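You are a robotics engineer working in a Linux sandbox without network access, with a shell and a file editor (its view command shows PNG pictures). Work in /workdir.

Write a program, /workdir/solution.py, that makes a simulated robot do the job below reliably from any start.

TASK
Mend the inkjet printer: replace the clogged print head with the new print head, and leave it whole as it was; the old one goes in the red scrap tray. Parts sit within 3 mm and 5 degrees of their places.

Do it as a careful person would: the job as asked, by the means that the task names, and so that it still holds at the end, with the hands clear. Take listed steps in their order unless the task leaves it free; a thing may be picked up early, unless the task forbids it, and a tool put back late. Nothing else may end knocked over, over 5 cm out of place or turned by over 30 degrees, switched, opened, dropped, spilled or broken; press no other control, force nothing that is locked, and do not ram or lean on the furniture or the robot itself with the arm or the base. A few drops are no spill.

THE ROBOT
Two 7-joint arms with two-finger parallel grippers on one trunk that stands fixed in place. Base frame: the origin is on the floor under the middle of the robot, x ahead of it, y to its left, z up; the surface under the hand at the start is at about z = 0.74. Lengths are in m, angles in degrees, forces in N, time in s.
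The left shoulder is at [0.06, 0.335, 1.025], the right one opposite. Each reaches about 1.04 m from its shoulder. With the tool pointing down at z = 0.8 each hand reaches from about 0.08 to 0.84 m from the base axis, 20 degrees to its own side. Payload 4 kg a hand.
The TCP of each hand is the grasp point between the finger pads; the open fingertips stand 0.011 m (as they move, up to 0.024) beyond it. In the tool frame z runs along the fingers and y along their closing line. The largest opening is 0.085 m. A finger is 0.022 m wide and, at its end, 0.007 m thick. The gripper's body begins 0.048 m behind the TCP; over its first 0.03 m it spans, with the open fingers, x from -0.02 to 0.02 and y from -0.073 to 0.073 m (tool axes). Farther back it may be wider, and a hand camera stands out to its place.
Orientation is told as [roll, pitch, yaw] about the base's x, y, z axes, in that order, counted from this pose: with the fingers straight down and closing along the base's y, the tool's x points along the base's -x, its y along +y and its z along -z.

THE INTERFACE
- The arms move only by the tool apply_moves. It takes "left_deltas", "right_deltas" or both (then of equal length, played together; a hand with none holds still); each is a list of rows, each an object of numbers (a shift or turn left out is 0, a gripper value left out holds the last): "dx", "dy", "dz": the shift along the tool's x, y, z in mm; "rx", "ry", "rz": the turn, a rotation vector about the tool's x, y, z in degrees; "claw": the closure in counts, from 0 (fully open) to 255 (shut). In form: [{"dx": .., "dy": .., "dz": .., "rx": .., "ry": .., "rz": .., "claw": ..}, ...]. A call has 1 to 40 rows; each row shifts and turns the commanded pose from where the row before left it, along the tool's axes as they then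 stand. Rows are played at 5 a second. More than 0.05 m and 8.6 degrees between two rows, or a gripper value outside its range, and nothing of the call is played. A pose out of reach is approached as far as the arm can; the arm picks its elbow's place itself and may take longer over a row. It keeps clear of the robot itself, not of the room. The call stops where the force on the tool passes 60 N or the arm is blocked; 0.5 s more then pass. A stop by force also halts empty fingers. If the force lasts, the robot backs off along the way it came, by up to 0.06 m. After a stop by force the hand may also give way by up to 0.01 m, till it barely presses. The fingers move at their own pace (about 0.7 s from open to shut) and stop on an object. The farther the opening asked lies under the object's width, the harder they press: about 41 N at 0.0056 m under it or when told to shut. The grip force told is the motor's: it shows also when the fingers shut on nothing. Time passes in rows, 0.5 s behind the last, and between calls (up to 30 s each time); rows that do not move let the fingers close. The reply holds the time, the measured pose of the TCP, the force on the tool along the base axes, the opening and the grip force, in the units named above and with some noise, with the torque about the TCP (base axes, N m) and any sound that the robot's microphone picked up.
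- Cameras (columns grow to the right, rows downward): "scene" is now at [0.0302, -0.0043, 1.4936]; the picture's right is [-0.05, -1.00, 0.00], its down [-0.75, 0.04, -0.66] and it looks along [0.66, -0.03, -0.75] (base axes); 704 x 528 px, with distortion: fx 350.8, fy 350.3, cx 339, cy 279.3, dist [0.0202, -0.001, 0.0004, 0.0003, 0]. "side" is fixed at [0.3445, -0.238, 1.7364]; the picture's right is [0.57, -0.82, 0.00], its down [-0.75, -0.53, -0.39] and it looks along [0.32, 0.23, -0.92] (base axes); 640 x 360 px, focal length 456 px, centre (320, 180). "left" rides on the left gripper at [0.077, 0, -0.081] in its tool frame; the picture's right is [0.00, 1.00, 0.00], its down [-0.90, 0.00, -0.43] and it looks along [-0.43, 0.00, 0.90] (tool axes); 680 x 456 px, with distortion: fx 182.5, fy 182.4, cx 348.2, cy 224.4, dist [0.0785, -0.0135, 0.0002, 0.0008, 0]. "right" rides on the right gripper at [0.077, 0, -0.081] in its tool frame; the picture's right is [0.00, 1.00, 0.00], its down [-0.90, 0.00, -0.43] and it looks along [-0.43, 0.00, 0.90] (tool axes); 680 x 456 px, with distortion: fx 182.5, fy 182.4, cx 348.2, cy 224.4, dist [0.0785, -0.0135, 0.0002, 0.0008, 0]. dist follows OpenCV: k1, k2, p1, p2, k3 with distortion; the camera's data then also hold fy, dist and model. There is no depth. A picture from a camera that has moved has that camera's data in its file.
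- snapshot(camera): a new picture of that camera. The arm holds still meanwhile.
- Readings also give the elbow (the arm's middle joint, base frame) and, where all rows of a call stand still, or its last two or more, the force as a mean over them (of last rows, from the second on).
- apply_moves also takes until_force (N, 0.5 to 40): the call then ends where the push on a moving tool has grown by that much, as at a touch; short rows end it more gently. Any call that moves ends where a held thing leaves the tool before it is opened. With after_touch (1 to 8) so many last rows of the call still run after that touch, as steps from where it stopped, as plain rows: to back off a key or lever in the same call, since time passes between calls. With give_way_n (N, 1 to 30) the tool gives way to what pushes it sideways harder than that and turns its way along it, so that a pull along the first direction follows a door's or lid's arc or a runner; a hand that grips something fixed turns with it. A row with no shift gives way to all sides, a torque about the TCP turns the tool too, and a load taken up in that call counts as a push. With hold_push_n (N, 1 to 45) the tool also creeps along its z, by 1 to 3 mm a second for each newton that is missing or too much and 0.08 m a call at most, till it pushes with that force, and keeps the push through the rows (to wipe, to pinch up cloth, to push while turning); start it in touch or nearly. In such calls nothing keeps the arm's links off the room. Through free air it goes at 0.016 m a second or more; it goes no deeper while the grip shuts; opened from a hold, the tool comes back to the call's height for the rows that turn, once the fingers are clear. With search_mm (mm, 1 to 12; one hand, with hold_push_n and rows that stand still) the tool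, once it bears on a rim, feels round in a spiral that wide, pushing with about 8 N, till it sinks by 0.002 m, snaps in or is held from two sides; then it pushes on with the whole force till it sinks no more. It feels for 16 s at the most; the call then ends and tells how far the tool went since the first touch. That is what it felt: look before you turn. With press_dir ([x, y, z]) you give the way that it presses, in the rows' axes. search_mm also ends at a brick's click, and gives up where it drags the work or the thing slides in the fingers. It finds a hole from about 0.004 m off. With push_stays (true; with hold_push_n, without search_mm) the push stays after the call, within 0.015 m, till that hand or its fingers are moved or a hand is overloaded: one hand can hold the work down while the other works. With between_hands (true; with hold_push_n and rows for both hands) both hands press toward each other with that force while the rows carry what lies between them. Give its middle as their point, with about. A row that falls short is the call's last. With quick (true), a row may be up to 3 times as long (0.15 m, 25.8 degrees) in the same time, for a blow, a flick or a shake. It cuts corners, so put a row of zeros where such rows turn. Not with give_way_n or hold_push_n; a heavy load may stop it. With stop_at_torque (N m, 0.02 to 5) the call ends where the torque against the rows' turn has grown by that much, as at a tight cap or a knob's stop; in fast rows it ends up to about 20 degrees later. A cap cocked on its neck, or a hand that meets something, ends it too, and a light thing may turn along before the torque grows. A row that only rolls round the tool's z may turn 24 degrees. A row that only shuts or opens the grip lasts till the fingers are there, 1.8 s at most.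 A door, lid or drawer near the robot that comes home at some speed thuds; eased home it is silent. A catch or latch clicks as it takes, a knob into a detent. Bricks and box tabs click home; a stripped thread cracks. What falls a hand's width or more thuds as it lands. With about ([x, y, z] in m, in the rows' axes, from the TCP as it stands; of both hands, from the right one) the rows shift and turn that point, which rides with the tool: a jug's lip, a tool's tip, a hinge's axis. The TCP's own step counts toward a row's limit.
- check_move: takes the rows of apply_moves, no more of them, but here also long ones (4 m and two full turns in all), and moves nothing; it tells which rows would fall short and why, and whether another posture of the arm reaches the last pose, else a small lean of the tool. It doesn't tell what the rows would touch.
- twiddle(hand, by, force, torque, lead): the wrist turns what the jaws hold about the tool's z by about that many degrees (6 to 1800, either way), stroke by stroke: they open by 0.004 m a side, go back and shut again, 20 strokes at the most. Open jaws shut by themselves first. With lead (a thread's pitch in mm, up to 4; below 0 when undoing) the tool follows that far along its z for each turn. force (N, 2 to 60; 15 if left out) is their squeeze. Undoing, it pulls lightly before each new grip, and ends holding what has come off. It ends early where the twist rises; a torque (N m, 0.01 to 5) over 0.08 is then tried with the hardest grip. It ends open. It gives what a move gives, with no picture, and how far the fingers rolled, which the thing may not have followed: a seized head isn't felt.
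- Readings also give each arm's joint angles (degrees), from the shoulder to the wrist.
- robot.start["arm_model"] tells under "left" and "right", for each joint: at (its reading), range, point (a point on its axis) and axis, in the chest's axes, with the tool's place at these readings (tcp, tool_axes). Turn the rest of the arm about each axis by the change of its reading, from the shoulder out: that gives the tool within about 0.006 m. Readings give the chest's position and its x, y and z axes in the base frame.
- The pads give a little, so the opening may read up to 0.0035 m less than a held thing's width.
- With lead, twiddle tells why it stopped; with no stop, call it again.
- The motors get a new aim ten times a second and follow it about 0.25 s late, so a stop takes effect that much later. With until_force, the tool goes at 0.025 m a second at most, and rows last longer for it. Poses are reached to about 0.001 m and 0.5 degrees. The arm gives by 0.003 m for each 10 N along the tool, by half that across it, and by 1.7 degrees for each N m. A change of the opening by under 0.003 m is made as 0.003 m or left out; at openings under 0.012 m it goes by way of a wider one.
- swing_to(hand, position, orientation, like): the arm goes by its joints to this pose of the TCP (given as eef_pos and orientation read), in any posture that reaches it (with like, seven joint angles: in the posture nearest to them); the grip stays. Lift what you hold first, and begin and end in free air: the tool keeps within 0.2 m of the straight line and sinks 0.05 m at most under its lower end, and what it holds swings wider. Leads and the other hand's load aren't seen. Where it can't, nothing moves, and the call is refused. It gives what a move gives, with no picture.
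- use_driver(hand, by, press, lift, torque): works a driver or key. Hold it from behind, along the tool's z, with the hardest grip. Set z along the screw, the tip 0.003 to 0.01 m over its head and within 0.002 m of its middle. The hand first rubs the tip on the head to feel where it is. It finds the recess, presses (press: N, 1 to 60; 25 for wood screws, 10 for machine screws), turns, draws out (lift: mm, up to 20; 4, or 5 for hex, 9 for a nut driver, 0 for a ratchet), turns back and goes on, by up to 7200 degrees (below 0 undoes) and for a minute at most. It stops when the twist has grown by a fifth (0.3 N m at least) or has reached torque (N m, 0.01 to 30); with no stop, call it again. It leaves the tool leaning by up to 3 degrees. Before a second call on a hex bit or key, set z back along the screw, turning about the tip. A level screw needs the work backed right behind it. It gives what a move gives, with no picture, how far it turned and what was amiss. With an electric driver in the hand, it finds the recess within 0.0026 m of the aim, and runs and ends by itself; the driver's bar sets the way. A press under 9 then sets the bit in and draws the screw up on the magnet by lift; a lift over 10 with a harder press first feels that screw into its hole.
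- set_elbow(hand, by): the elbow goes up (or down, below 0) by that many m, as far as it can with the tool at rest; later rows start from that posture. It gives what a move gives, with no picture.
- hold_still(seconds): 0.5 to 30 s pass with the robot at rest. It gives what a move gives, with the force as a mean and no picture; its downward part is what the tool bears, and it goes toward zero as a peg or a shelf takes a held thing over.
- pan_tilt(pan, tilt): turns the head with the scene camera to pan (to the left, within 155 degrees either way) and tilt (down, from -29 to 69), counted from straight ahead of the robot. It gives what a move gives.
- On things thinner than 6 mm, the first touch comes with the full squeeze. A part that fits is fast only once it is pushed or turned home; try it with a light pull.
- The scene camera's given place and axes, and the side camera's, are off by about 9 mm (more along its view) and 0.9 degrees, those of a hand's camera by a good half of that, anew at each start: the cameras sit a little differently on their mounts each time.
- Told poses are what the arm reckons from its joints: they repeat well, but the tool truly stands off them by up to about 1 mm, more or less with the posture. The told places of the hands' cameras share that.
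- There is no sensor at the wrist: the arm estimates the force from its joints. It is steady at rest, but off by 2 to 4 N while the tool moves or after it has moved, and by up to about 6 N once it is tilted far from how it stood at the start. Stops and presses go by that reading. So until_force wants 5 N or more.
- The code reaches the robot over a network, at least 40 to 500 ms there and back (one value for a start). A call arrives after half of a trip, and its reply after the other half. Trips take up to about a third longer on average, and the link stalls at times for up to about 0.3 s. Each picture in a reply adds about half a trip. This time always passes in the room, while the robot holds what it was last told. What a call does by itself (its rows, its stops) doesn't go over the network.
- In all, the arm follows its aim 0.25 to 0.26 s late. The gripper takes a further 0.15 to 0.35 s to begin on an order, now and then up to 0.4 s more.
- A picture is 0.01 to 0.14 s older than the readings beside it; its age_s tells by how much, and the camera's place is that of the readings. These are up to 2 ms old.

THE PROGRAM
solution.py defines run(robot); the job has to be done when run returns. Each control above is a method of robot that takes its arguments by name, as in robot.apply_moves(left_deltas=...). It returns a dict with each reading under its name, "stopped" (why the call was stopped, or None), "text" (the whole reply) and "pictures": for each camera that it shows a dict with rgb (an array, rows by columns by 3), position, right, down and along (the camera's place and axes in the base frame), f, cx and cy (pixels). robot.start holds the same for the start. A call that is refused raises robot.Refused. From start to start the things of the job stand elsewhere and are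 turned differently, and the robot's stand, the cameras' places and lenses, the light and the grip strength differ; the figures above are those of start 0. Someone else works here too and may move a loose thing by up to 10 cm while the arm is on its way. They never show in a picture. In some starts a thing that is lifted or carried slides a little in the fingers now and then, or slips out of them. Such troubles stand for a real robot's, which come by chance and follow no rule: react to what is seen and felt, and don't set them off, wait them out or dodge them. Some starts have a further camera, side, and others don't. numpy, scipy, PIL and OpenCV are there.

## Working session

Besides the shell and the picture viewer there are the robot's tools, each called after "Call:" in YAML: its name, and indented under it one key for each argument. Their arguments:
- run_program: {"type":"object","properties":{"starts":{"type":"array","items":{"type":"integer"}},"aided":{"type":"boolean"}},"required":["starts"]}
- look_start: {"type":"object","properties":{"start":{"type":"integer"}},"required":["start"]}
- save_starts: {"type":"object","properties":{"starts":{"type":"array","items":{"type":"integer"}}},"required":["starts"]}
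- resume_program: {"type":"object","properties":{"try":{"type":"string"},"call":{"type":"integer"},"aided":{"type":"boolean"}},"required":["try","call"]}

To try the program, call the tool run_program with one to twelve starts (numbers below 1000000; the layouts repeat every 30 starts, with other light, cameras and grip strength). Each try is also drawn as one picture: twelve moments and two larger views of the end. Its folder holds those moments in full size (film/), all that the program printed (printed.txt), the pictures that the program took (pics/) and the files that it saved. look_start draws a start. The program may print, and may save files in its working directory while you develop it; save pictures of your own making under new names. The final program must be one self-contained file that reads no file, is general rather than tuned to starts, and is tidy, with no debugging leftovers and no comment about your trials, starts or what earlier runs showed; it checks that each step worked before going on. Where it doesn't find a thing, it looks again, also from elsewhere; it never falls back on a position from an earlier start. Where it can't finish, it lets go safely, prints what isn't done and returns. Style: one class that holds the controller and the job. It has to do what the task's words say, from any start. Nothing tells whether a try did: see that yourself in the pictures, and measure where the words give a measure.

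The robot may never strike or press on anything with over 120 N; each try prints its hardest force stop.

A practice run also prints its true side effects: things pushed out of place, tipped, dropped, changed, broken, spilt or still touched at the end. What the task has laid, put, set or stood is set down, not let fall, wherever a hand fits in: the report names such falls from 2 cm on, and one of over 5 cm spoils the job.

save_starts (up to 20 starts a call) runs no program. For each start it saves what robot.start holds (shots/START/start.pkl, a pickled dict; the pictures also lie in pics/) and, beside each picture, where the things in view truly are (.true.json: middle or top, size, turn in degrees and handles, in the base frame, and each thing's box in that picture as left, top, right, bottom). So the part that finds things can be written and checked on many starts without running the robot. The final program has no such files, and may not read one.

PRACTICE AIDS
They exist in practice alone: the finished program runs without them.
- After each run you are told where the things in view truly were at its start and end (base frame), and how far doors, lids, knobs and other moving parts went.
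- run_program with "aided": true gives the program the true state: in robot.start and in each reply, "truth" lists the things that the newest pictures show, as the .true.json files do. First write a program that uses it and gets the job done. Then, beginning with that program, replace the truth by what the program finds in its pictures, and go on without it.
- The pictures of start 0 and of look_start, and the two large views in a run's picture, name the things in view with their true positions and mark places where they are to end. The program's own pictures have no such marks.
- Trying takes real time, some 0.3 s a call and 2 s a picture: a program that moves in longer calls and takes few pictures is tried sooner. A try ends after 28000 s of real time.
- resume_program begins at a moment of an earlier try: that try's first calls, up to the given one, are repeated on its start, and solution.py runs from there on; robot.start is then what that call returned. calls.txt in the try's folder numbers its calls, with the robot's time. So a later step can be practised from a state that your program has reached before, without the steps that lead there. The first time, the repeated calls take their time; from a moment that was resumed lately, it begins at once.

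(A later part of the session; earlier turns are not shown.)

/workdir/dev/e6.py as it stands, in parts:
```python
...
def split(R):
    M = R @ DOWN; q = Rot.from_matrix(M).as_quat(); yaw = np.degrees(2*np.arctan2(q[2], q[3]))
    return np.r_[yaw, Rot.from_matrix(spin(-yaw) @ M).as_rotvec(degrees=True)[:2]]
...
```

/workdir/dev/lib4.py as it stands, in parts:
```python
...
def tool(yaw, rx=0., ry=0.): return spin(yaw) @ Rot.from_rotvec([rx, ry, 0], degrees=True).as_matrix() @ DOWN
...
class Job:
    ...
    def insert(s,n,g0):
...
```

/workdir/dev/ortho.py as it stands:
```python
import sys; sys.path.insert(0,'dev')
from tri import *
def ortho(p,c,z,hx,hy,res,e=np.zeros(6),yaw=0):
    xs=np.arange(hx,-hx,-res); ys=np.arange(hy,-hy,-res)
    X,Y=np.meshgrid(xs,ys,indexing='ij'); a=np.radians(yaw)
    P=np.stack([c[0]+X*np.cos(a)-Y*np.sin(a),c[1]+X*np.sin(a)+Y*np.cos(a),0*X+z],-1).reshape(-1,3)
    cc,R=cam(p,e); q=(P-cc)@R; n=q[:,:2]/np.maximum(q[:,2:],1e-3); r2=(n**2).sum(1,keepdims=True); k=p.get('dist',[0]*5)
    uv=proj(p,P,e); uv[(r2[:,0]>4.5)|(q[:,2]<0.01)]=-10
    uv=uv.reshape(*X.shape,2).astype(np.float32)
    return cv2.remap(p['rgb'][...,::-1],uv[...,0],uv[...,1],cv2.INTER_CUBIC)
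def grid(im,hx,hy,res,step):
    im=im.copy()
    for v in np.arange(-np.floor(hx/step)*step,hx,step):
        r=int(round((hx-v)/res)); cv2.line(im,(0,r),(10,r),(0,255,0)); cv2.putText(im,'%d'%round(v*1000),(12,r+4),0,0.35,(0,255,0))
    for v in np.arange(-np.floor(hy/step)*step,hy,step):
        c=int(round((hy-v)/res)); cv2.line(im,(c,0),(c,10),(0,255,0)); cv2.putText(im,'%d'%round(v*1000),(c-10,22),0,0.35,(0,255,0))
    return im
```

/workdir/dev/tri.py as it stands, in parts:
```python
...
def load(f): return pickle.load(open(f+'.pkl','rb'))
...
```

```bash
cd /workdir; for n in 3 4 8; do echo == $n; grep -B9 -E "POP" runs/010_start$n/printed.txt | grep -E "^go|POP"| cut -c1-150; done
```

```text
== 3
go [ 0.6214 -0.201   0.8865] | t 40.1 r [0.6205, -0.2012, 0.883] [-0.1, -0.2, 90.0] F [-1.3, -1.1, -4.4] w 0.0532 47.8 j7 -85.0  
go [ 0.6214 -0.2012  0.8895] | t 41.3 r [0.6205, -0.2012, 0.883] [-0.1, -0.2, 90.0] F [-2.1, -0.9, -12.5] w 0.0532 48.0 j7 -85.1  
go [ 0.6213 -0.2012  0.8925] | t 42.5 r [0.6205, -0.2012, 0.883] [-0.1, -0.2, 90.0] F [-1.7, -0.1, -17.5] w 0.0532 48.5 j7 -85.1  
go [ 0.6212 -0.2012  0.8955] | t 43.6 r [0.6205, -0.2012, 0.883] [-0.1, -0.2, 90.0] F [-0.6, 0.8, -22.5] w 0.0532 47.5 j7 -85.1  
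go [ 0.6213 -0.201   0.8985] | t 44.8 r [0.6205, -0.2012, 0.883] [-0.1, -0.1, 90.0] F [0.9, 1.9, -25.7] w 0.0532 48.1 j7 -85.1  
go [ 0.6216 -0.2007  0.9015] | t 46.1 r [0.6217, -0.2005, 0.9011] [-0.2, -0.2, 90.1] F [1.1, -1.2, 0.5] w 0.0532 48.7 j7 -85.7  pop
    POP after -26.4 left F [-5.3, 5.4, 17.9] [0.5159, -0.1177, 0.8443]
go [ 0.6209 -0.1743  0.8865] | t 67.0 r [0.6208, -0.1739, 0.8844] [-0.1, -0.1, 90.1] F [-1.1, -1.2, -6.0] w 0.0532 48.9 j7 -87.8  
go [ 0.6208 -0.1744  0.8895] | t 68.2 r [0.6207, -0.1739, 0.8844] [-0.2, -0.1, 90.1] F [2.8, -0.4, -13.2] w 0.0532 48.3 j7 -87.8  
go [ 0.6213 -0.1743  0.8925] | t 69.4 r [0.6208, -0.174, 0.8844] [-0.1, -0.1, 90.1] F [0.3, -0.1, -17.7] w 0.0532 48.5 j7 -87.8  
go [ 0.6214 -0.1743  0.8955] | t 70.7 r [0.6217, -0.1736, 0.8966] [-0.2, -0.1, 90.1] F [1.1, -0.5, 0.6] w 0.0532 48.9 j7 -88.2  pop
    POP after -19.9 left F [-4.9, 5.2, 17.9] [0.516, -0.1178, 0.8443]
go [ 0.5878 -0.1901  0.87  ] | t 90.3 r [0.5881, -0.1891, 0.8677] [0.0, -0.4, 90.1] F [2.8, 1.7, -6.9] w 0.0084 49.5 j7 -85.3  
go [ 0.5882 -0.1898  0.873 ] | t 91.5 r [0.5886, -0.1892, 0.8685] [0.3, -0.4, 90.1] F [2.2, 0.1, -14.4] w 0.0084 48.9 j7 -85.3  
go [ 0.5885 -0.1898  0.876 ] | t 92.7 r [0.589, -0.1892, 0.87] [0.6, -0.3, 90.2] F [2.7, -0.5, -16.5] w 0.0084 48.4 j7 -85.4  
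go [ 0.5889 -0.1899  0.879 ] | t 93.9 r [0.5892, -0.1891, 0.8719] [0.7, -0.3, 90.2] F [2.2, -0.9, -17.4] w 0.0084 49.0 j7 -85.5  
go [ 0.5892 -0.19    0.882 ] | t 95.0 r [0.5891, -0.1892, 0.8843] [0.1, -0.4, 90.1] F [-2.2, -0.3, -1.3] w 0.0088 48.6 j7 -85.9  pop
    POP after -18.5 left F [-4.1, 5.1, 17.5] [0.516, -0.1179, 0.8443]
== 4
go [ 0.6216 -0.1512  0.8865] | t 44.7 r [0.6209, -0.1503, 0.8836] [-0.3, -0.2, 90.0] F [2.6, -1.5, -4.2] w 0.0532 41.5 j7 -110.8  
go [ 0.6223 -0.1513  0.8895] | t 45.9 r [0.621, -0.1503, 0.8836] [-0.2, -0.2, 90.0] F [-0.1, -1.6, -13.8] w 0.0532 41.3 j7 -110.8  
go [ 0.6227 -0.1514  0.8925] | t 47.1 r [0.621, -0.1503, 0.8836] [-0.2, -0.3, 90.0] F [-1.0, 0.9, -18.2] w 0.0532 42.1 j7 -110.8  
go [ 0.6229 -0.1511  0.8955] | t 49.1 r [0.6219, -0.151, 0.8946] [-0.2, -0.3, 90.0] F [0.4, 0.6, -0.6] w 0.0532 41.4 j7 -110.6  pop
    POP after -19.1 left F [-5.1, 10.4, 18.2] [0.5151, -0.0681, 0.8451]
go [ 0.6214 -0.1242  0.8865] | t 71.0 r [0.621, -0.1232, 0.8844] [-0.3, -0.2, 90.0] F [-1.1, -2.6, -6.4] w 0.0532 41.7 j7 -113.1  
go [ 0.6214 -0.1244  0.8895] | t 72.2 r [0.6211, -0.1232, 0.8844] [-0.3, -0.2, 90.0] F [-1.3, 0.0, -12.9] w 0.0532 41.6 j7 -113.0  
go [ 0.6214 -0.1242  0.8925] | t 73.4 r [0.6211, -0.1232, 0.8844] [-0.3, -0.2, 90.0] F [-0.9, -1.0, -17.2] w 0.0532 40.7 j7 -113.0  
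go [ 0.6215 -0.1241  0.8955] | t 74.6 r [0.6221, -0.1235, 0.8971] [-0.1, -0.3, 89.9] F [-0.2, -0.7, -0.2] w 0.0532 41.9 j7 -112.8  pop
    POP after -18.3 left F [-4.8, 10.1, 17.6] [0.5153, -0.0682, 0.8451]
go [ 0.5887 -0.14    0.87  ] | t 94.5 r [0.5882, -0.1391, 0.8677] [0.0, -0.2, 90.0] F [0.9, -0.7, -7.6] w 0.0084 41.9 j7 -112.8  
go [ 0.5888 -0.14    0.873 ] | t 95.8 r [0.5889, -0.139, 0.868] [0.4, -0.2, 90.0] F [1.4, -0.6, -14.1] w 0.0084 41.7 j7 -112.7  
go [ 0.5891 -0.14    0.876 ] | t 97.0 r [0.5892, -0.1391, 0.8688] [0.6, -0.2, 90.0] F [2.0, 0.0, -16.0] w 0.0084 41.9 j7 -112.5  
go [ 0.5894 -0.14    0.879 ] | t 98.2 r [0.5898, -0.1389, 0.8696] [0.8, -0.2, 90.0] F [2.7, 0.4, -18.8] w 0.0084 42.1 j7 -112.4  
go [ 0.5898 -0.1398  0.882 ] | t 99.4 r [0.5902, -0.1384, 0.8857] [0.3, -0.2, 90.0] F [-4.7, -2.0, 0.0] w 0.0089 41.8 j7 -112.5  pop
    POP after -18.3 left F [-5.1, 8.8, 17.4] [0.5155, -0.0683, 0.8452]
== 8
go [ 0.6215 -0.1008  0.8865] | t 44.1 r [0.621, -0.1006, 0.8832] [-0.1, -0.2, 90.3] F [2.4, 0.5, -4.5] w 0.0532 37.5 j7 -122.1  
go [ 0.6219 -0.1006  0.8895] | t 45.3 r [0.6209, -0.1006, 0.8832] [-0.1, -0.2, 90.3] F [3.5, 0.9, -7.9] w 0.0532 37.1 j7 -122.1  
go [ 0.6225 -0.1003  0.8925] | t 46.4 r [0.621, -0.1006, 0.8832] [-0.1, -0.2, 90.3] F [3.0, 0.8, -12.6] w 0.0532 37.0 j7 -122.0  
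go [ 0.623  -0.1001  0.8955] | t 48.4 r [0.6218, -0.1004, 0.8939] [0.0, -0.3, 90.3] F [1.1, -0.3, 1.0] w 0.0532 38.0 j7 -121.6  pop
    POP after -13.6 left F [-4.5, 5.5, 17.9] [0.5162, -0.0181, 0.8459]
go [ 0.6221 -0.0739  0.8985] | t 75.1 r [0.6211, -0.0727, 0.8844] [-0.1, -0.2, 90.2] F [2.2, 3.5, -19.3] w 0.0532 37.3 j7 -123.5  
go [ 0.6227 -0.0736  0.9015] | t 76.3 r [0.6212, -0.0727, 0.8844] [0.1, -0.2, 90.2] F [2.3, 2.6, -17.3] w 0.0532 37.2 j7 -123.4  
go [ 0.6232 -0.0734  0.9045] | t 77.5 r [0.6212, -0.0727, 0.8845] [0.2, -0.2, 90.2] F [5.3, 3.2, -20.1] w 0.0532 37.6 j7 -124.2  
go [ 0.6243 -0.0732  0.9075] | t 78.7 r [0.6213, -0.0726, 0.8846] [0.5, -0.2, 90.2] F [1.8, 1.5, -17.5] w 0.0532 38.0 j7 -124.1  
go [ 0.6248 -0.0732  0.9105] | t 79.8 r [0.6214, -0.0726, 0.8848] [0.8, -0.1, 90.2] F [-2.1, 2.9, -14.8] w 0.0532 37.9 j7 -123.9  
go [ 0.6213 -0.0724  0.8878] | t 81.0 r [0.6214, -0.0726, 0.8849] [1.0, -0.1, 90.2] F [3.3, 3.3, -19.1] w 0.0532 37.3 j7 -123.9  
go [ 0.6221 -0.0721  0.8908] | t 82.2 r [0.6214, -0.0726, 0.8849] [1.1, 0.0, 90.2] F [5.9, 3.3, -20.9] w 0.0532 37.5 j7 -123.8  
go [ 0.6232 -0.0718  0.8938] | t 83.9 r [0.622, -0.0722, 0.8914] [0.4, -0.6, 90.1] F [-4.0, -4.1, 3.8] w 0.0532 37.3 j7 -123.5 stopped in row 3 (right
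    POP after -23.4 left F [-1.9, 5.1, 16.3] [0.5164, -0.0183, 0.8459]
go [ 0.5888 -0.0899  0.87  ] | t 103.7 r [0.5883, -0.0905, 0.8655] [0.2, 0.0, 90.1] F [4.1, 2.4, -3.1] w 0.0084 37.8 j7 -125.2  
go [ 0.5894 -0.0896  0.873 ] | t 104.8 r [0.5884, -0.0905, 0.8655] [0.3, 0.0, 90.1] F [3.3, 2.4, -6.6] w 0.0084 37.7 j7 -125.1  
go [ 0.59   -0.0894  0.876 ] | t 106.0 r [0.5886, -0.0905, 0.8658] [0.6, 0.0, 90.2] F [5.4, 3.6, -10.8] w 0.0084 37.8 j7 -124.9  
go [ 0.5909 -0.0889  0.879 ] | t 107.2 r [0.5891, -0.0904, 0.8665] [1.0, 0.0, 90.1] F [5.9, 2.7, -13.6] w 0.0084 37.9 j7 -124.7  
go [ 0.5919 -0.0886  0.882 ] | t 108.5 r [0.5897, -0.0905, 0.8684] [1.4, 0.2, 90.1] F [4.2, 0.8, -13.9] w 0.0084 37.4 j7 -124.5  
go [ 0.5926 -0.0886  0.885 ] | t 109.6 r [0.5899, -0.0896, 0.8831] [0.7, 0.2, 90.0] F [-2.1, -2.3, 1.2] w 0.0087 38.1 j7 -124.6  pop
    POP after -16.4 left F [-2.7, 5.8, 17.1] [0.5164, -0.0185, 0.8457]
```

View /workdir/runs/010_start5/film.png

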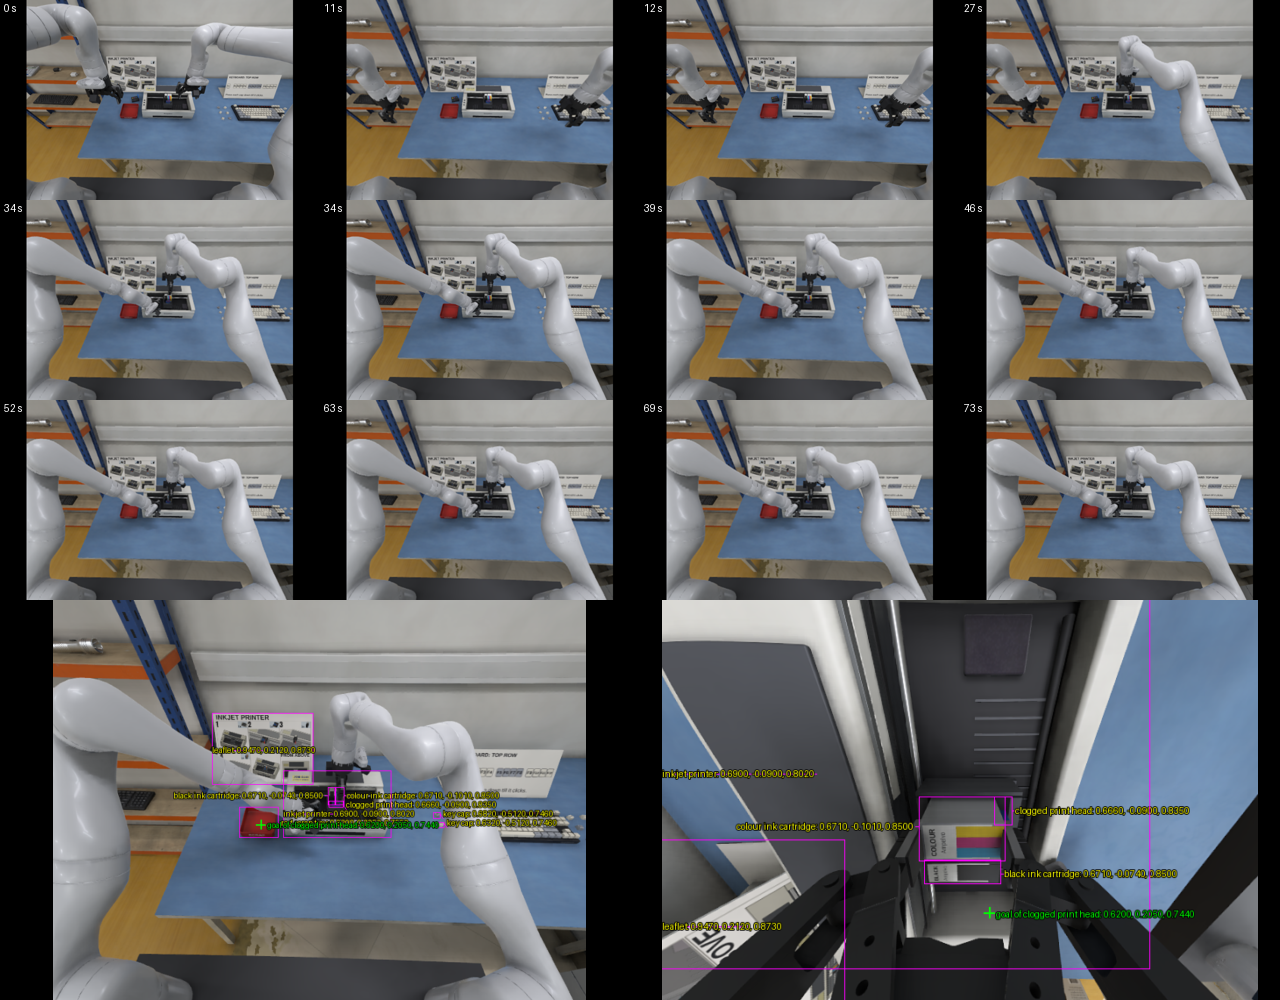

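```bash
cd /workdir; cat > dev/torq.py <<'E'
import pickle,glob,numpy as np,sys
from scipy.spatial.transform import Rotation as Rot
def fk(m,q):
    P=np.array(m['point'],float);A=np.array(m['axis'],float);t=np.array(m['tcp'],float);T=np.array(m['tool_axes'],float).T
    for i in range(7):
        R=Rot.from_rotvec(A[i]/np.linalg.norm(A[i])*np.radians(q[i]-m['at'][i])).as_matrix(); c=P[i].copy()
        P[i:]=(P[i:]-c)@R.T+c; A[i:]=A[i:]@R.T; t=R@(t-c)+c; T=R@T
    return P,A,t,T
M=[1.377,1.1636,1.1636,0.93,0.678,0.678,1.5]
def torques(m,q):
    P,A,t,T=fk(m,q); E=np.vstack([P,t]); C=(E[:-1]+E[1:])/2; C[6]=P[6]*0.8+t*0.2
    g=np.array([sum(A[i]@np.cross(C[k]-P[i],[0,0,-9.81*M[k]]) for k in range(i,7)) for i in range(7)])
    l=np.array([A[i]@np.cross(t-P[i],[0,0,-1]) for i in range(7)])
    return g,l
if __name__=='__main__':
  for d in ['009_start1','009_start2']+['010_start%d'%n for n in range(3,9)]:
    n=int(d.split('start')[1]); m=pickle.load(open(f'shots/{n}/start.pkl','rb'))['arm_model']['right']
    for f in sorted(glob.glob(f'runs/{d}/*above_[cbo]*.pkl'))[:3]:
        r=pickle.load(open(f,'rb'))['rep']; q=r['right_joint angles']; g,l=torques(m,q)
        print(f[5:],q,'\n    g',g.round(1),'lever',l.round(2),'F39',((39-abs(g))/np.maximum(abs(l),1e-3))[[1,2,3]].round(0))
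E
python3 dev/torq.py; grep -B14 -A3 "NO snap" runs/010_start4/printed.txt runs/010_start8/printed.txt | cut -c26-190
```

```text
009_start1/05_above_colour.pkl [9.6, 41.0, -6.5, 65.8, 4.4, 73.4, -105.6] 
    g [ 0.  22.3  1.   9.   0.   0.   0. ] lever [0.   0.57 0.03 0.3  0.   0.   0.  ] F39 [  29. 1268.  100.]
009_start1/09_above_black.pkl [12.8, 42.2, -5.6, 63.5, 4.0, 74.6, -107.9] 
    g [ 0.  22.7  0.9  9.   0.  -0.  -0. ] lever [ 0.    0.58  0.03  0.3  -0.   -0.   -0.  ] F39 [  28. 1421.   99.]
009_start1/13_above_old.pkl [11.5, 38.0, -5.7, 75.0, 3.7, 67.5, -107.4] 
    g [ 0.  21.1  0.9  8.6  0.  -0.   0. ] lever [ 0.    0.54  0.03  0.29  0.   -0.    0.  ] F39 [  33. 1423.  106.]
009_start2/05_above_colour.pkl [20.6, 40.6, 24.7, 69.1, -16.3, 73.7, -86.6] 
    g [ 0.  21.7 -2.1  8.7 -0.  -0.   0. ] lever [ 0.    0.55 -0.07  0.29 -0.   -0.    0.  ] F39 [ 31. 509. 105.]
009_start2/09_above_black.pkl [22.9, 41.1, 24.3, 67.9, -16.1, 74.2, -89.5] 
    g [ 0.  21.9 -2.1  8.7 -0.   0.  -0. ] lever [ 0.    0.56 -0.07  0.29 -0.    0.   -0.  ] F39 [ 31. 515. 104.]
009_start2/13_above_old.pkl [23.5, 37.9, 24.4, 77.6, -15.3, 68.2, -87.9] 
    g [ 0.  20.5 -2.1  8.4 -0.  -0.   0. ] lever [ 0.    0.52 -0.07  0.28 -0.   -0.    0.  ] F39 [ 35. 515. 110.]
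010_start3/08_above_colour.pkl [29.7, 43.2, 34.8, 67.4, -23.9, 76.1, -86.7] 
    g [ 0.  21.9 -3.1  8.4  0.   0.   0. ] lever [ 0.    0.55 -0.11  0.28  0.    0.    0.  ] F39 [ 31. 340. 109.]
010_start3/12_above_black.pkl [31.5, 43.9, 33.9, 65.4, -23.6, 76.9, -90.1] 
    g [ 0.  22.2 -3.   8.4  0.   0.   0. ] lever [ 0.    0.56 -0.1   0.28  0.    0.    0.  ] F39 [ 30. 351. 108.]
010_start3/16_above_old.pkl [33.3, 40.2, 34.6, 76.1, -23.3, 70.5, -87.2] 
    g [ 0.  20.6 -3.1  8.2  0.   0.   0. ] lever [ 0.    0.52 -0.1   0.27  0.    0.    0.  ] F39 [ 35. 346. 112.]
010_start4/08_above_colour.pkl [14.0, 42.8, -7.3, 62.5, 5.0, 74.8, -110.7] 
    g [ 0.  22.9  1.1  9.1  0.   0.   0. ] lever [0.   0.59 0.03 0.3  0.   0.   0.  ] F39 [  27. 1134.   99.]
010_start4/12_above_black.pkl [16.9, 44.1, -6.8, 59.9, 4.7, 76.0, -112.9] 
    g [ 0.  23.3  1.   9.1  0.   0.   0. ] lever [0.   0.6  0.03 0.31 0.   0.   0.  ] F39 [  26. 1180.   98.]
010_start4/16_above_old.pkl [16.1, 40.0, -6.6, 71.1, 4.3, 69.2, -112.7] 
    g [ 0.  21.8  1.   8.8  0.  -0.  -0. ] lever [ 0.    0.56  0.03  0.29  0.   -0.   -0.  ] F39 [  31. 1222.  103.]
010_start5/08_above_colour.pkl [20.1, 53.9, -0.9, 40.0, 0.5, 86.2, -110.5] 
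    g [ 0.  25.9  0.5  9.4  0.  -0.  -0. ] lever [ 0.    0.65  0.01  0.31  0.   -0.   -0.  ] F39 [  20. 2718.   95.]
010_start6/08_above_colour.pkl [168.6, -52.2, 136.7, 55.2, 33.0, 82.9, -113.0] 
    g [  0.  -23.6   4.5   7.8   0.    0.    0. ] lever [ 0.   -0.58  0.15  0.26  0.    0.    0.  ] F39 [ 26. 233. 119.]
010_start7/08_above_colour.pkl [8.4, 52.2, -22.4, 46.4, 17.6, 83.7, -114.4] 
    g [ 0.  25.   2.4  8.9  0.   0.   0. ] lever [0.   0.63 0.08 0.3  0.   0.   0.  ] F39 [ 22. 466. 101.]
010_start8/08_above_colour.pkl [12.6, 47.3, -22.5, 56.8, 16.5, 78.7, -121.3] 
    g [ 0.  23.6  2.6  8.8  0.  -0.  -0. ] lever [ 0.    0.6   0.08  0.3   0.   -0.   -0.  ] F39 [ 26. 436. 102.]
010_start8/12_above_black.pkl [15.8, 48.8, -21.4, 53.3, 15.9, 80.2, -122.8] 
    g [ 0.  24.1  2.4  8.9  0.   0.  -0. ] lever [ 0.    0.61  0.08  0.3   0.    0.   -0.  ] F39 [ 24. 459. 101.]
010_start8/16_above_old.pkl [13.5, 44.5, -22.1, 65.7, 15.7, 73.1, -124.4] 
    g [ 0.  22.5  2.6  8.6  0.  -0.  -0. ] lever [ 0.    0.57  0.08  0.29  0.   -0.   -0.  ] F39 [ 29. 430. 106.]
xt-go [ 0.588 -0.142  0.863] | t 195.9 r [0.5887, -0.1409, 0.8696] [-0.3, -0.2, 90.0] F [0.4, 0.2, 3.1] w 0.0084 42.1 j7 -101.6 stopped in row 13 (right hand): the f
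xt-go [ 0.5878 -0.142   0.8666] | t 197.1 r [0.5886, -0.1408, 0.8694] [-0.4, -0.2, 90.0] F [-0.9, -0.4, 7.5] w 0.0084 42.0 j7 -101.6  
xt-go [ 0.5874 -0.1421  0.8636] | t 198.3 r [0.5885, -0.1407, 0.8693] [-0.5, -0.1, 90.0] F [-2.6, -1.0, 12.1] w 0.0084 42.6 j7 -101.7  
xt-go [ 0.5867 -0.1423  0.8606] | t 199.5 r [0.588, -0.1406, 0.8689] [-0.8, -0.3, 90.0] F [-3.4, 0.4, 16.3] w 0.0084 42.1 j7 -101.6  
xt-go [ 0.5859 -0.1422  0.8576] | t 200.7 r [0.5878, -0.1407, 0.8686] [-1.0, -0.3, 90.0] F [-5.5, -0.6, 19.4] w 0.0084 42.1 j7 -101.5  
xt-go [ 0.5848 -0.1424  0.8546] | t 201.9 r [0.5876, -0.1406, 0.8685] [-1.2, -0.3, 90.0] F [-5.1, -0.8, 23.2] w 0.0084 41.8 j7 -101.6  
xt-go [ 0.5838 -0.1425  0.8516] | t 203.1 r [0.5873, -0.1407, 0.8686] [-1.4, -0.1, 90.0] F [-5.2, -0.7, 27.6] w 0.0084 41.7 j7 -101.8  
xt-go [ 0.5828 -0.1426  0.8486] | t 204.3 r [0.5871, -0.1406, 0.8686] [-1.5, -0.1, 90.0] F [-4.9, -0.9, 32.2] w 0.0084 42.2 j7 -101.8  
xt-go [ 0.5818 -0.1428  0.8456] | t 205.5 r [0.5871, -0.1406, 0.8685] [-1.6, -0.1, 90.0] F [-4.0, -0.9, 36.1] w 0.0084 41.2 j7 -101.8  
xt-RESYNC
xt-go [ 0.5809 -0.143   0.8426] | t 206.8 r [0.5871, -0.1406, 0.8685] [-1.7, -0.1, 90.0] F [-5.6, -1.6, 40.7] w 0.0084 42.2 j7 -101.8  
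xt-go [ 0.586  -0.1409  0.8655] | t 208.0 r [0.587, -0.1406, 0.8684] [-2.0, -0.4, 90.0] F [-4.2, -1.2, 44.0] w 0.0084 42.0 j7 -101.6  
xt-go [ 0.5851 -0.1411  0.8625] | t 209.2 r [0.5869, -0.1407, 0.8684] [-2.2, -0.5, 90.0] F [-4.3, -1.6, 48.4] w 0.0084 40.9 j7 -101.5  
xt-go [ 0.5842 -0.1413  0.8595] | t 210.4 r [0.5869, -0.1407, 0.8683] [-2.3, -0.7, 90.0] F [-4.1, -2.1, 52.9] w 0.0084 41.8 j7 -101.4  
xt:    NO snap
xt-   TRUE pressed new [0.616, -0.14, 0.836] -90.0 2
xt-go [ 0.5869 -0.1407  0.8693] | t 211.8 r [0.587, -0.1407, 0.8683] [-1.9, -0.7, 90.1] F [-4.2, -2.5, 38.5] w 0.0084 41.7 j7 -101.3  
xt-claw 175 | t 214.1 r [0.5873, -0.1405, 0.8691] [-1.5, -0.6, 90.0] F [-0.5, -1.4, 0.8] w 0.0264 0.0 j7 -101.3  

xt-go [ 0.588 -0.087  0.863] | t 203.8 r [0.5877, -0.0881, 0.8696] [0.2, -0.1, 90.1] F [2.6, 0.8, 1.1] w 0.0084 37.8 j7 -119.8 stopped in row 13 (right hand): the fo
xt-go [ 0.5878 -0.087   0.8666] | t 205.0 r [0.5877, -0.0881, 0.8694] [0.1, -0.1, 90.1] F [1.3, 0.1, 6.0] w 0.0084 38.0 j7 -119.8  
xt-go [ 0.5874 -0.0871  0.8636] | t 206.2 r [0.5875, -0.0881, 0.8693] [-0.2, -0.2, 90.1] F [0.9, -0.5, 10.1] w 0.0084 38.0 j7 -119.9  
xt-go [ 0.5869 -0.0873  0.8606] | t 207.4 r [0.5874, -0.0881, 0.8691] [-0.4, -0.2, 90.1] F [-1.1, -1.6, 14.7] w 0.0084 37.8 j7 -119.9  
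xt-go [ 0.5862 -0.0877  0.8576] | t 208.6 r [0.5877, -0.0879, 0.8688] [-0.7, -0.2, 90.1] F [-0.7, -2.0, 16.8] w 0.0084 38.1 j7 -120.0  
xt-go [ 0.5854 -0.0881  0.8546] | t 209.7 r [0.5875, -0.088, 0.8684] [-1.0, -0.3, 90.1] F [-0.2, -0.5, 20.3] w 0.0084 38.7 j7 -120.1  
xt-go [ 0.5848 -0.0883  0.8516] | t 210.9 r [0.5875, -0.088, 0.8684] [-0.9, -0.3, 90.1] F [-1.6, -1.4, 25.2] w 0.0084 37.4 j7 -120.0  
xt-go [ 0.584  -0.0886  0.8486] | t 212.1 r [0.5875, -0.088, 0.8684] [-1.0, -0.3, 90.1] F [-1.2, -1.5, 29.5] w 0.0084 38.5 j7 -120.0  
xt-go [ 0.5832 -0.0889  0.8456] | t 213.3 r [0.5874, -0.088, 0.8683] [-1.2, -0.3, 90.1] F [-0.9, -1.8, 33.8] w 0.0084 38.1 j7 -120.1  
xt-RESYNC
xt-go [ 0.5825 -0.0893  0.8426] | t 214.5 r [0.5874, -0.088, 0.8683] [-1.3, -0.4, 90.1] F [-1.0, -2.1, 38.0] w 0.0084 38.0 j7 -120.1  
xt-go [ 0.5866 -0.0884  0.8653] | t 215.6 r [0.587, -0.0878, 0.8681] [-1.5, -0.4, 90.1] F [-0.5, -1.1, 42.0] w 0.0084 37.8 j7 -120.2  
xt-go [ 0.586  -0.0887  0.8623] | t 216.8 r [0.587, -0.0879, 0.8681] [-1.6, -0.5, 90.1] F [-2.4, -1.9, 46.4] w 0.0084 37.3 j7 -120.1  
xt-go [ 0.585  -0.0891  0.8593] | t 218.0 r [0.5869, -0.0879, 0.8681] [-1.8, -0.6, 90.1] F [-2.1, -2.4, 50.5] w 0.0084 38.6 j7 -120.1  
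xt:    NO snap
xt-   TRUE pressed new [0.616, -0.09, 0.836] -90.0 2
xt-go [ 0.5869 -0.0879  0.8691] | t 219.4 r [0.587, -0.0879, 0.868] [-1.4, -0.6, 90.1] F [-0.8, -2.1, 36.4] w 0.0084 37.6 j7 -119.9  
xt-claw 175 | t 221.6 r [0.5869, -0.0884, 0.8688] [-1.4, -0.6, 90.1] F [-1.1, -0.1, 2.7] w 0.0262 0.1 j7 -119.8  
```

```bash
cd /workdir; cat > dev/post.py <<'E'
import sys; sys.path.insert(0,'dev')
from torq import *
from scipy.optimize import least_squares
from lib4 import tool
m=pickle.load(open('shots/5/start.pkl','rb'))['arm_model']['right']
def ik(p,R,q3,q0):
    def res(q):
        P,A,t,T=fk(m,q); return np.r_[(t+[0,0,1.0246]-p)*100,Rot.from_matrix(T.T@R).as_rotvec()*30,(q[2]-q3)*0.1]
    s=least_squares(res,q0); return s.x,s.cost
for H in [(0.666,-0.04),(0.666,-0.14),(0.666,-0.24),(0.616,-0.04),(0.616,-0.14),(0.616,-0.24),(0.57,-0.17),(0.57,-0.24),(0.53,-0.2)]:
    p=np.r_[H[0]+0.005,H[1]+0.016,0.8835]; print(H,'dist',round(np.hypot(p[0]-0.06,p[1]+0.335),3))
    for ry in (0,20,30,45):
        R=tool(90,0,ry); 
        if (p-0.31*R[:,2])[1]>p[1]+1e-6: R=tool(90,0,-ry)
        q=np.array([20,50,0,50,0,80,-110.]); out=[]
        for q3 in (0,-30,-60,-75,-90,-105):
            q,c=ik(p,R,q3,q); g,l=torques(m,q); P=fk(m,q)[0]
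            F=min((35.8-abs(g[i]))/max(abs(l[i]),1e-3) for i in (1,2,3)); Fw=min((9-abs(g[i]))/max(abs(l[i]),1e-3) for i in (4,5))
            out.append('%4.0f/%3.0f(z%.2f j6 %3.0f)%s'%(F,min(Fw,99),P[3,2]+1.025,q[5],'!' if c>0.01 else ''))
        print('  tilt',ry,' '.join(out))
E
python3 dev/post.py
```

```text
(0.666, -0.04) dist 0.686
  tilt 0   12/ 99(z1.22 j6  84)   12/ 99(z1.21 j6  86)   13/ 99(z1.18 j6  92)   13/ 99(z1.15 j6  96)   12/ 99(z1.13 j6 101)   12/ 99(z1.10 j6 106)
  tilt 20   15/ 82(z1.27 j6  68)   16/ 91(z1.25 j6  66)   17/ 99(z1.20 j6  71)   18/ 99(z1.17 j6  76)   17/ 99(z1.12 j6  83)   17/ 98(z1.08 j6  91)
  tilt 30   15/ 54(z1.27 j6  64)   17/ 59(z1.25 j6  59)   20/ 67(z1.20 j6  62)   20/ 71(z1.16 j6  67)   20/ 70(z1.11 j6  74)   19/ 65(z1.06 j6  82)
  tilt 45   16/ 37(z1.26 j6  64)   19/ 40(z1.24 j6  54)   24/ 44(z1.18 j6  52)   25/ 46(z1.13 j6  56)   25/ 48(z1.08 j6  62)   24/ 48(z1.03 j6  70)
(0.666, -0.14) dist 0.646
  tilt 0   16/ 99(z1.27 j6  76)   16/ 99(z1.26 j6  78)   17/ 99(z1.21 j6  86)   17/ 99(z1.17 j6  92)   17/ 99(z1.14 j6  99)   16/ 99(z1.10 j6 107)
  tilt 20   17/ 81(z1.29 j6  67)   19/ 86(z1.27 j6  65)   21/ 95(z1.22 j6  70)   22/ 99(z1.18 j6  75)   22/ 99(z1.13 j6  83)   21/ 99(z1.08 j6  92)
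  tilt 30   18/ 53(z1.29 j6  66)   20/ 56(z1.27 j6  61)   24/ 60(z1.21 j6  63)   25/ 63(z1.17 j6  68)   25/ 67(z1.12 j6  75)   23/ 71(z1.06 j6  84)
  tilt 45   18/ 37(z1.27 j6  69)   22/ 37(z1.25 j6  60)   27/ 38(z1.18 j6  57)   29/ 39(z1.14 j6  61)   29/ 41(z1.08 j6  67)   27/ 42(z1.02 j6  75)
(0.666, -0.24) dist 0.621
  tilt 0   18/ 99(z1.29 j6  71)   19/ 99(z1.28 j6  74)   20/ 99(z1.23 j6  83)   20/ 99(z1.19 j6  90)   20/ 99(z1.14 j6  98)   19/ 99(z1.09 j6 107)
  tilt 20   19/ 81(z1.30 j6  69)   21/ 82(z1.28 j6  66)   24/ 86(z1.22 j6  71)   24/ 90(z1.18 j6  77)   24/ 95(z1.13 j6  85)   23/ 99(z1.08 j6  94)
  tilt 30   19/ 53(z1.29 j6  70)   22/ 53(z1.27 j6  65)   26/ 54(z1.21 j6  68)   27/ 56(z1.17 j6  72)   26/ 58(z1.12 j6  79)   25/ 61(z1.06 j6  88)
  tilt 45   19/ 37(z1.26 j6  76)   23/ 35(z1.24 j6  68)   28/ 34(z1.18 j6  66)   29/ 34(z1.13 j6  68)   29/ 35(z1.08 j6  74)   28/ 36(z1.03 j6  81)
(0.616, -0.04) dist 0.641
  tilt 0   16/ 99(z1.28 j6  74)   17/ 99(z1.26 j6  77)   18/ 99(z1.21 j6  86)   18/ 99(z1.18 j6  92)   18/ 99(z1.14 j6  99)   17/ 99(z1.09 j6 107)
  tilt 20   19/ 88(z1.31 j6  60)   21/ 99(z1.29 j6  58)   24/ 99(z1.23 j6  64)   25/ 96(z1.19 j6  70)   25/ 89(z1.14 j6  79)   23/ 86(z1.08 j6  89)
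  tilt 30   20/ 58(z1.31 j6  57)   23/ 66(z1.29 j6  51)   28/ 78(z1.23 j6  54)   29/ 68(z1.18 j6  60)   29/ 60(z1.12 j6  69)   27/ 56(z1.06 j6  80)
  tilt 45   21/ 42(z1.30 j6  59)   26/ 46(z1.28 j6  47)   33/ 52(z1.21 j6  44)   36/ 56(z1.15 j6  48)   36/ 46(z1.09 j6  56)   34/ 40(z1.02 j6  67)
(0.616, -0.14) dist 0.599
  tilt 0   20/ 99(z1.31 j6  68)   21/ 99(z1.30 j6  71)   23/ 99(z1.24 j6  80)   24/ 99(z1.20 j6  88)   23/ 99(z1.15 j6  97)   22/ 99(z1.09 j6 107)
  tilt 20   22/ 87(z1.33 j6  60)   25/ 94(z1.31 j6  57)   30/ 99(z1.25 j6  62)   31/ 99(z1.20 j6  69)   31/ 96(z1.14 j6  79)   29/ 91(z1.08 j6  90)
  tilt 30   23/ 58(z1.32 j6  60)   27/ 61(z1.30 j6  54)   33/ 68(z1.24 j6  56)   35/ 73(z1.19 j6  62)   35/ 68(z1.13 j6  70)   33/ 62(z1.06 j6  82)
  tilt 45   24/ 42(z1.30 j6  64)   30/ 42(z1.28 j6  53)   39/ 44(z1.21 j6  50)   42/ 45(z1.15 j6  53)   42/ 47(z1.09 j6  61)   40/ 47(z1.02 j6  71)
(0.616, -0.24) dist 0.572
  tilt 0   23/ 99(z1.33 j6  64)   25/ 99(z1.31 j6  67)   27/ 99(z1.26 j6  77)   28/ 99(z1.21 j6  85)   27/ 99(z1.16 j6  96)   26/ 99(z1.10 j6 107)
  tilt 20   24/ 87(z1.33 j6  62)   28/ 88(z1.31 j6  59)   33/ 94(z1.26 j6  64)   35/ 99(z1.21 j6  71)   34/ 99(z1.15 j6  80)   32/ 99(z1.08 j6  91)
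  tilt 30   25/ 58(z1.32 j6  65)   29/ 57(z1.30 j6  59)   36/ 59(z1.24 j6  60)   38/ 61(z1.19 j6  66)   38/ 65(z1.13 j6  74)   36/ 70(z1.06 j6  85)
  tilt 45   25/ 42(z1.29 j6  71)   31/ 39(z1.27 j6  61)   40/ 37(z1.20 j6  58)   43/ 37(z1.15 j6  62)   43/ 38(z1.09 j6  68)   41/ 40(z1.02 j6  78)
(0.57, -0.17) dist 0.546
  tilt 0   27/ 99(z1.35 j6  61)   28/ 99(z1.33 j6  64)   32/ 99(z1.28 j6  74)   33/ 99(z1.23 j6  83)   32/ 99(z1.17 j6  94)   30/ 99(z1.10 j6 106)
  tilt 20   29/ 93(z1.35 j6  55)   33/ 99(z1.34 j6  52)   41/ 99(z1.28 j6  57)   44/ 99(z1.23 j6  64)   43/ 91(z1.16 j6  75)   40/ 85(z1.08 j6  88)
  tilt 30   29/ 63(z1.35 j6  56)   36/ 65(z1.33 j6  49)   46/ 72(z1.27 j6  51)   50/ 78(z1.21 j6  57)   50/ 65(z1.14 j6  67)   47/ 58(z1.06 j6  80)
  tilt 45   30/ 47(z1.33 j6  63)   39/ 46(z1.30 j6  51)   55/ 46(z1.23 j6  46)   57/ 48(z1.17 j6  50)   52/ 51(z1.10 j6  58)   53/ 44(z1.02 j6  70)
(0.57, -0.24) dist 0.527
  tilt 0   29/ 99(z1.36 j6  59)   31/ 99(z1.34 j6  61)   35/ 99(z1.29 j6  72)   36/ 99(z1.24 j6  81)   36/ 99(z1.17 j6  93)   34/ 99(z1.10 j6 106)
  tilt 20   30/ 93(z1.36 j6  57)   35/ 94(z1.34 j6  54)   44/ 99(z1.28 j6  58)   47/ 99(z1.23 j6  65)   47/ 99(z1.16 j6  76)   43/ 92(z1.09 j6  89)
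  tilt 30   31/ 63(z1.35 j6  60)   38/ 62(z1.33 j6  53)   49/ 64(z1.27 j6  54)   53/ 67(z1.21 j6  60)   53/ 72(z1.14 j6  70)   49/ 65(z1.06 j6  82)
  tilt 45   31/ 47(z1.32 j6  68)   40/ 43(z1.30 j6  57)   55/ 41(z1.23 j6  53)   59/ 41(z1.17 j6  56)   54/ 42(z1.09 j6  64)   56/ 45(z1.02 j6  75)
(0.53, -0.2) dist 0.498
  tilt 0   33/ 99(z1.37 j6  55)   36/ 99(z1.36 j6  58)   41/ 99(z1.30 j6  69)   43/ 99(z1.25 j6  78)   42/ 99(z1.18 j6  91)   40/ 99(z1.11 j6 105)
  tilt 20   35/ 99(z1.37 j6  52)   42/ 99(z1.36 j6  48)   54/ 99(z1.30 j6  52)   59/ 99(z1.25 j6  60)   59/ 90(z1.18 j6  71)   54/ 83(z1.09 j6  86)
  tilt 30   36/ 68(z1.37 j6  54)   45/ 69(z1.35 j6  47)   62/ 74(z1.29 j6  47)   69/ 80(z1.23 j6  53)   62/ 64(z1.16 j6  64)   61/ 56(z1.07 j6  78)
  tilt 45   37/ 49(z1.34 j6  62)   50/ 49(z1.32 j6  50)   73/ 48(z1.25 j6  44)   61/ 49(z1.19 j6  47)   55/ 52(z1.10 j6  57)   56/ 43(z1.01 j6  70)
```

```bash
cd /workdir; cat > /tmp/o.py <<'E'
import sys; sys.path.insert(0,'dev')
from ortho import *
ims=[]
for d in ['010_start3','010_start5','010_start6','010_start7','010_start8','009_start2']:
    p=load('runs/%s/01_scene'%d)
    im=ortho(p,[0.6,-0.1],0.74,0.5,0.7,0.002)
    for x in np.arange(0.2,1.1,0.1):
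        r=int((1.1-x)/0.002); cv2.line(im,(0,r),(700,r),(0,255,0)); cv2.putText(im,'%.1f'%x,(2,r-2),0,0.4,(0,255,0))
    for y in np.arange(-0.7,0.6,0.1):
        c=int((0.6-y)/0.002); cv2.line(im,(c,490),(c,500),(0,255,0)); cv2.putText(im,'%.1f'%y,(c-12,486),0,0.4,(0,255,0))
    cv2.putText(im,d,(300,14),0,0.5,(0,255,255)); ims.append(im)
cv2.imwrite('/tmp/m1.png',np.vstack([np.hstack(ims[:3]),np.hstack(ims[3:])]))
E
python3 /tmp/o.py
```

```text
(no output)
```

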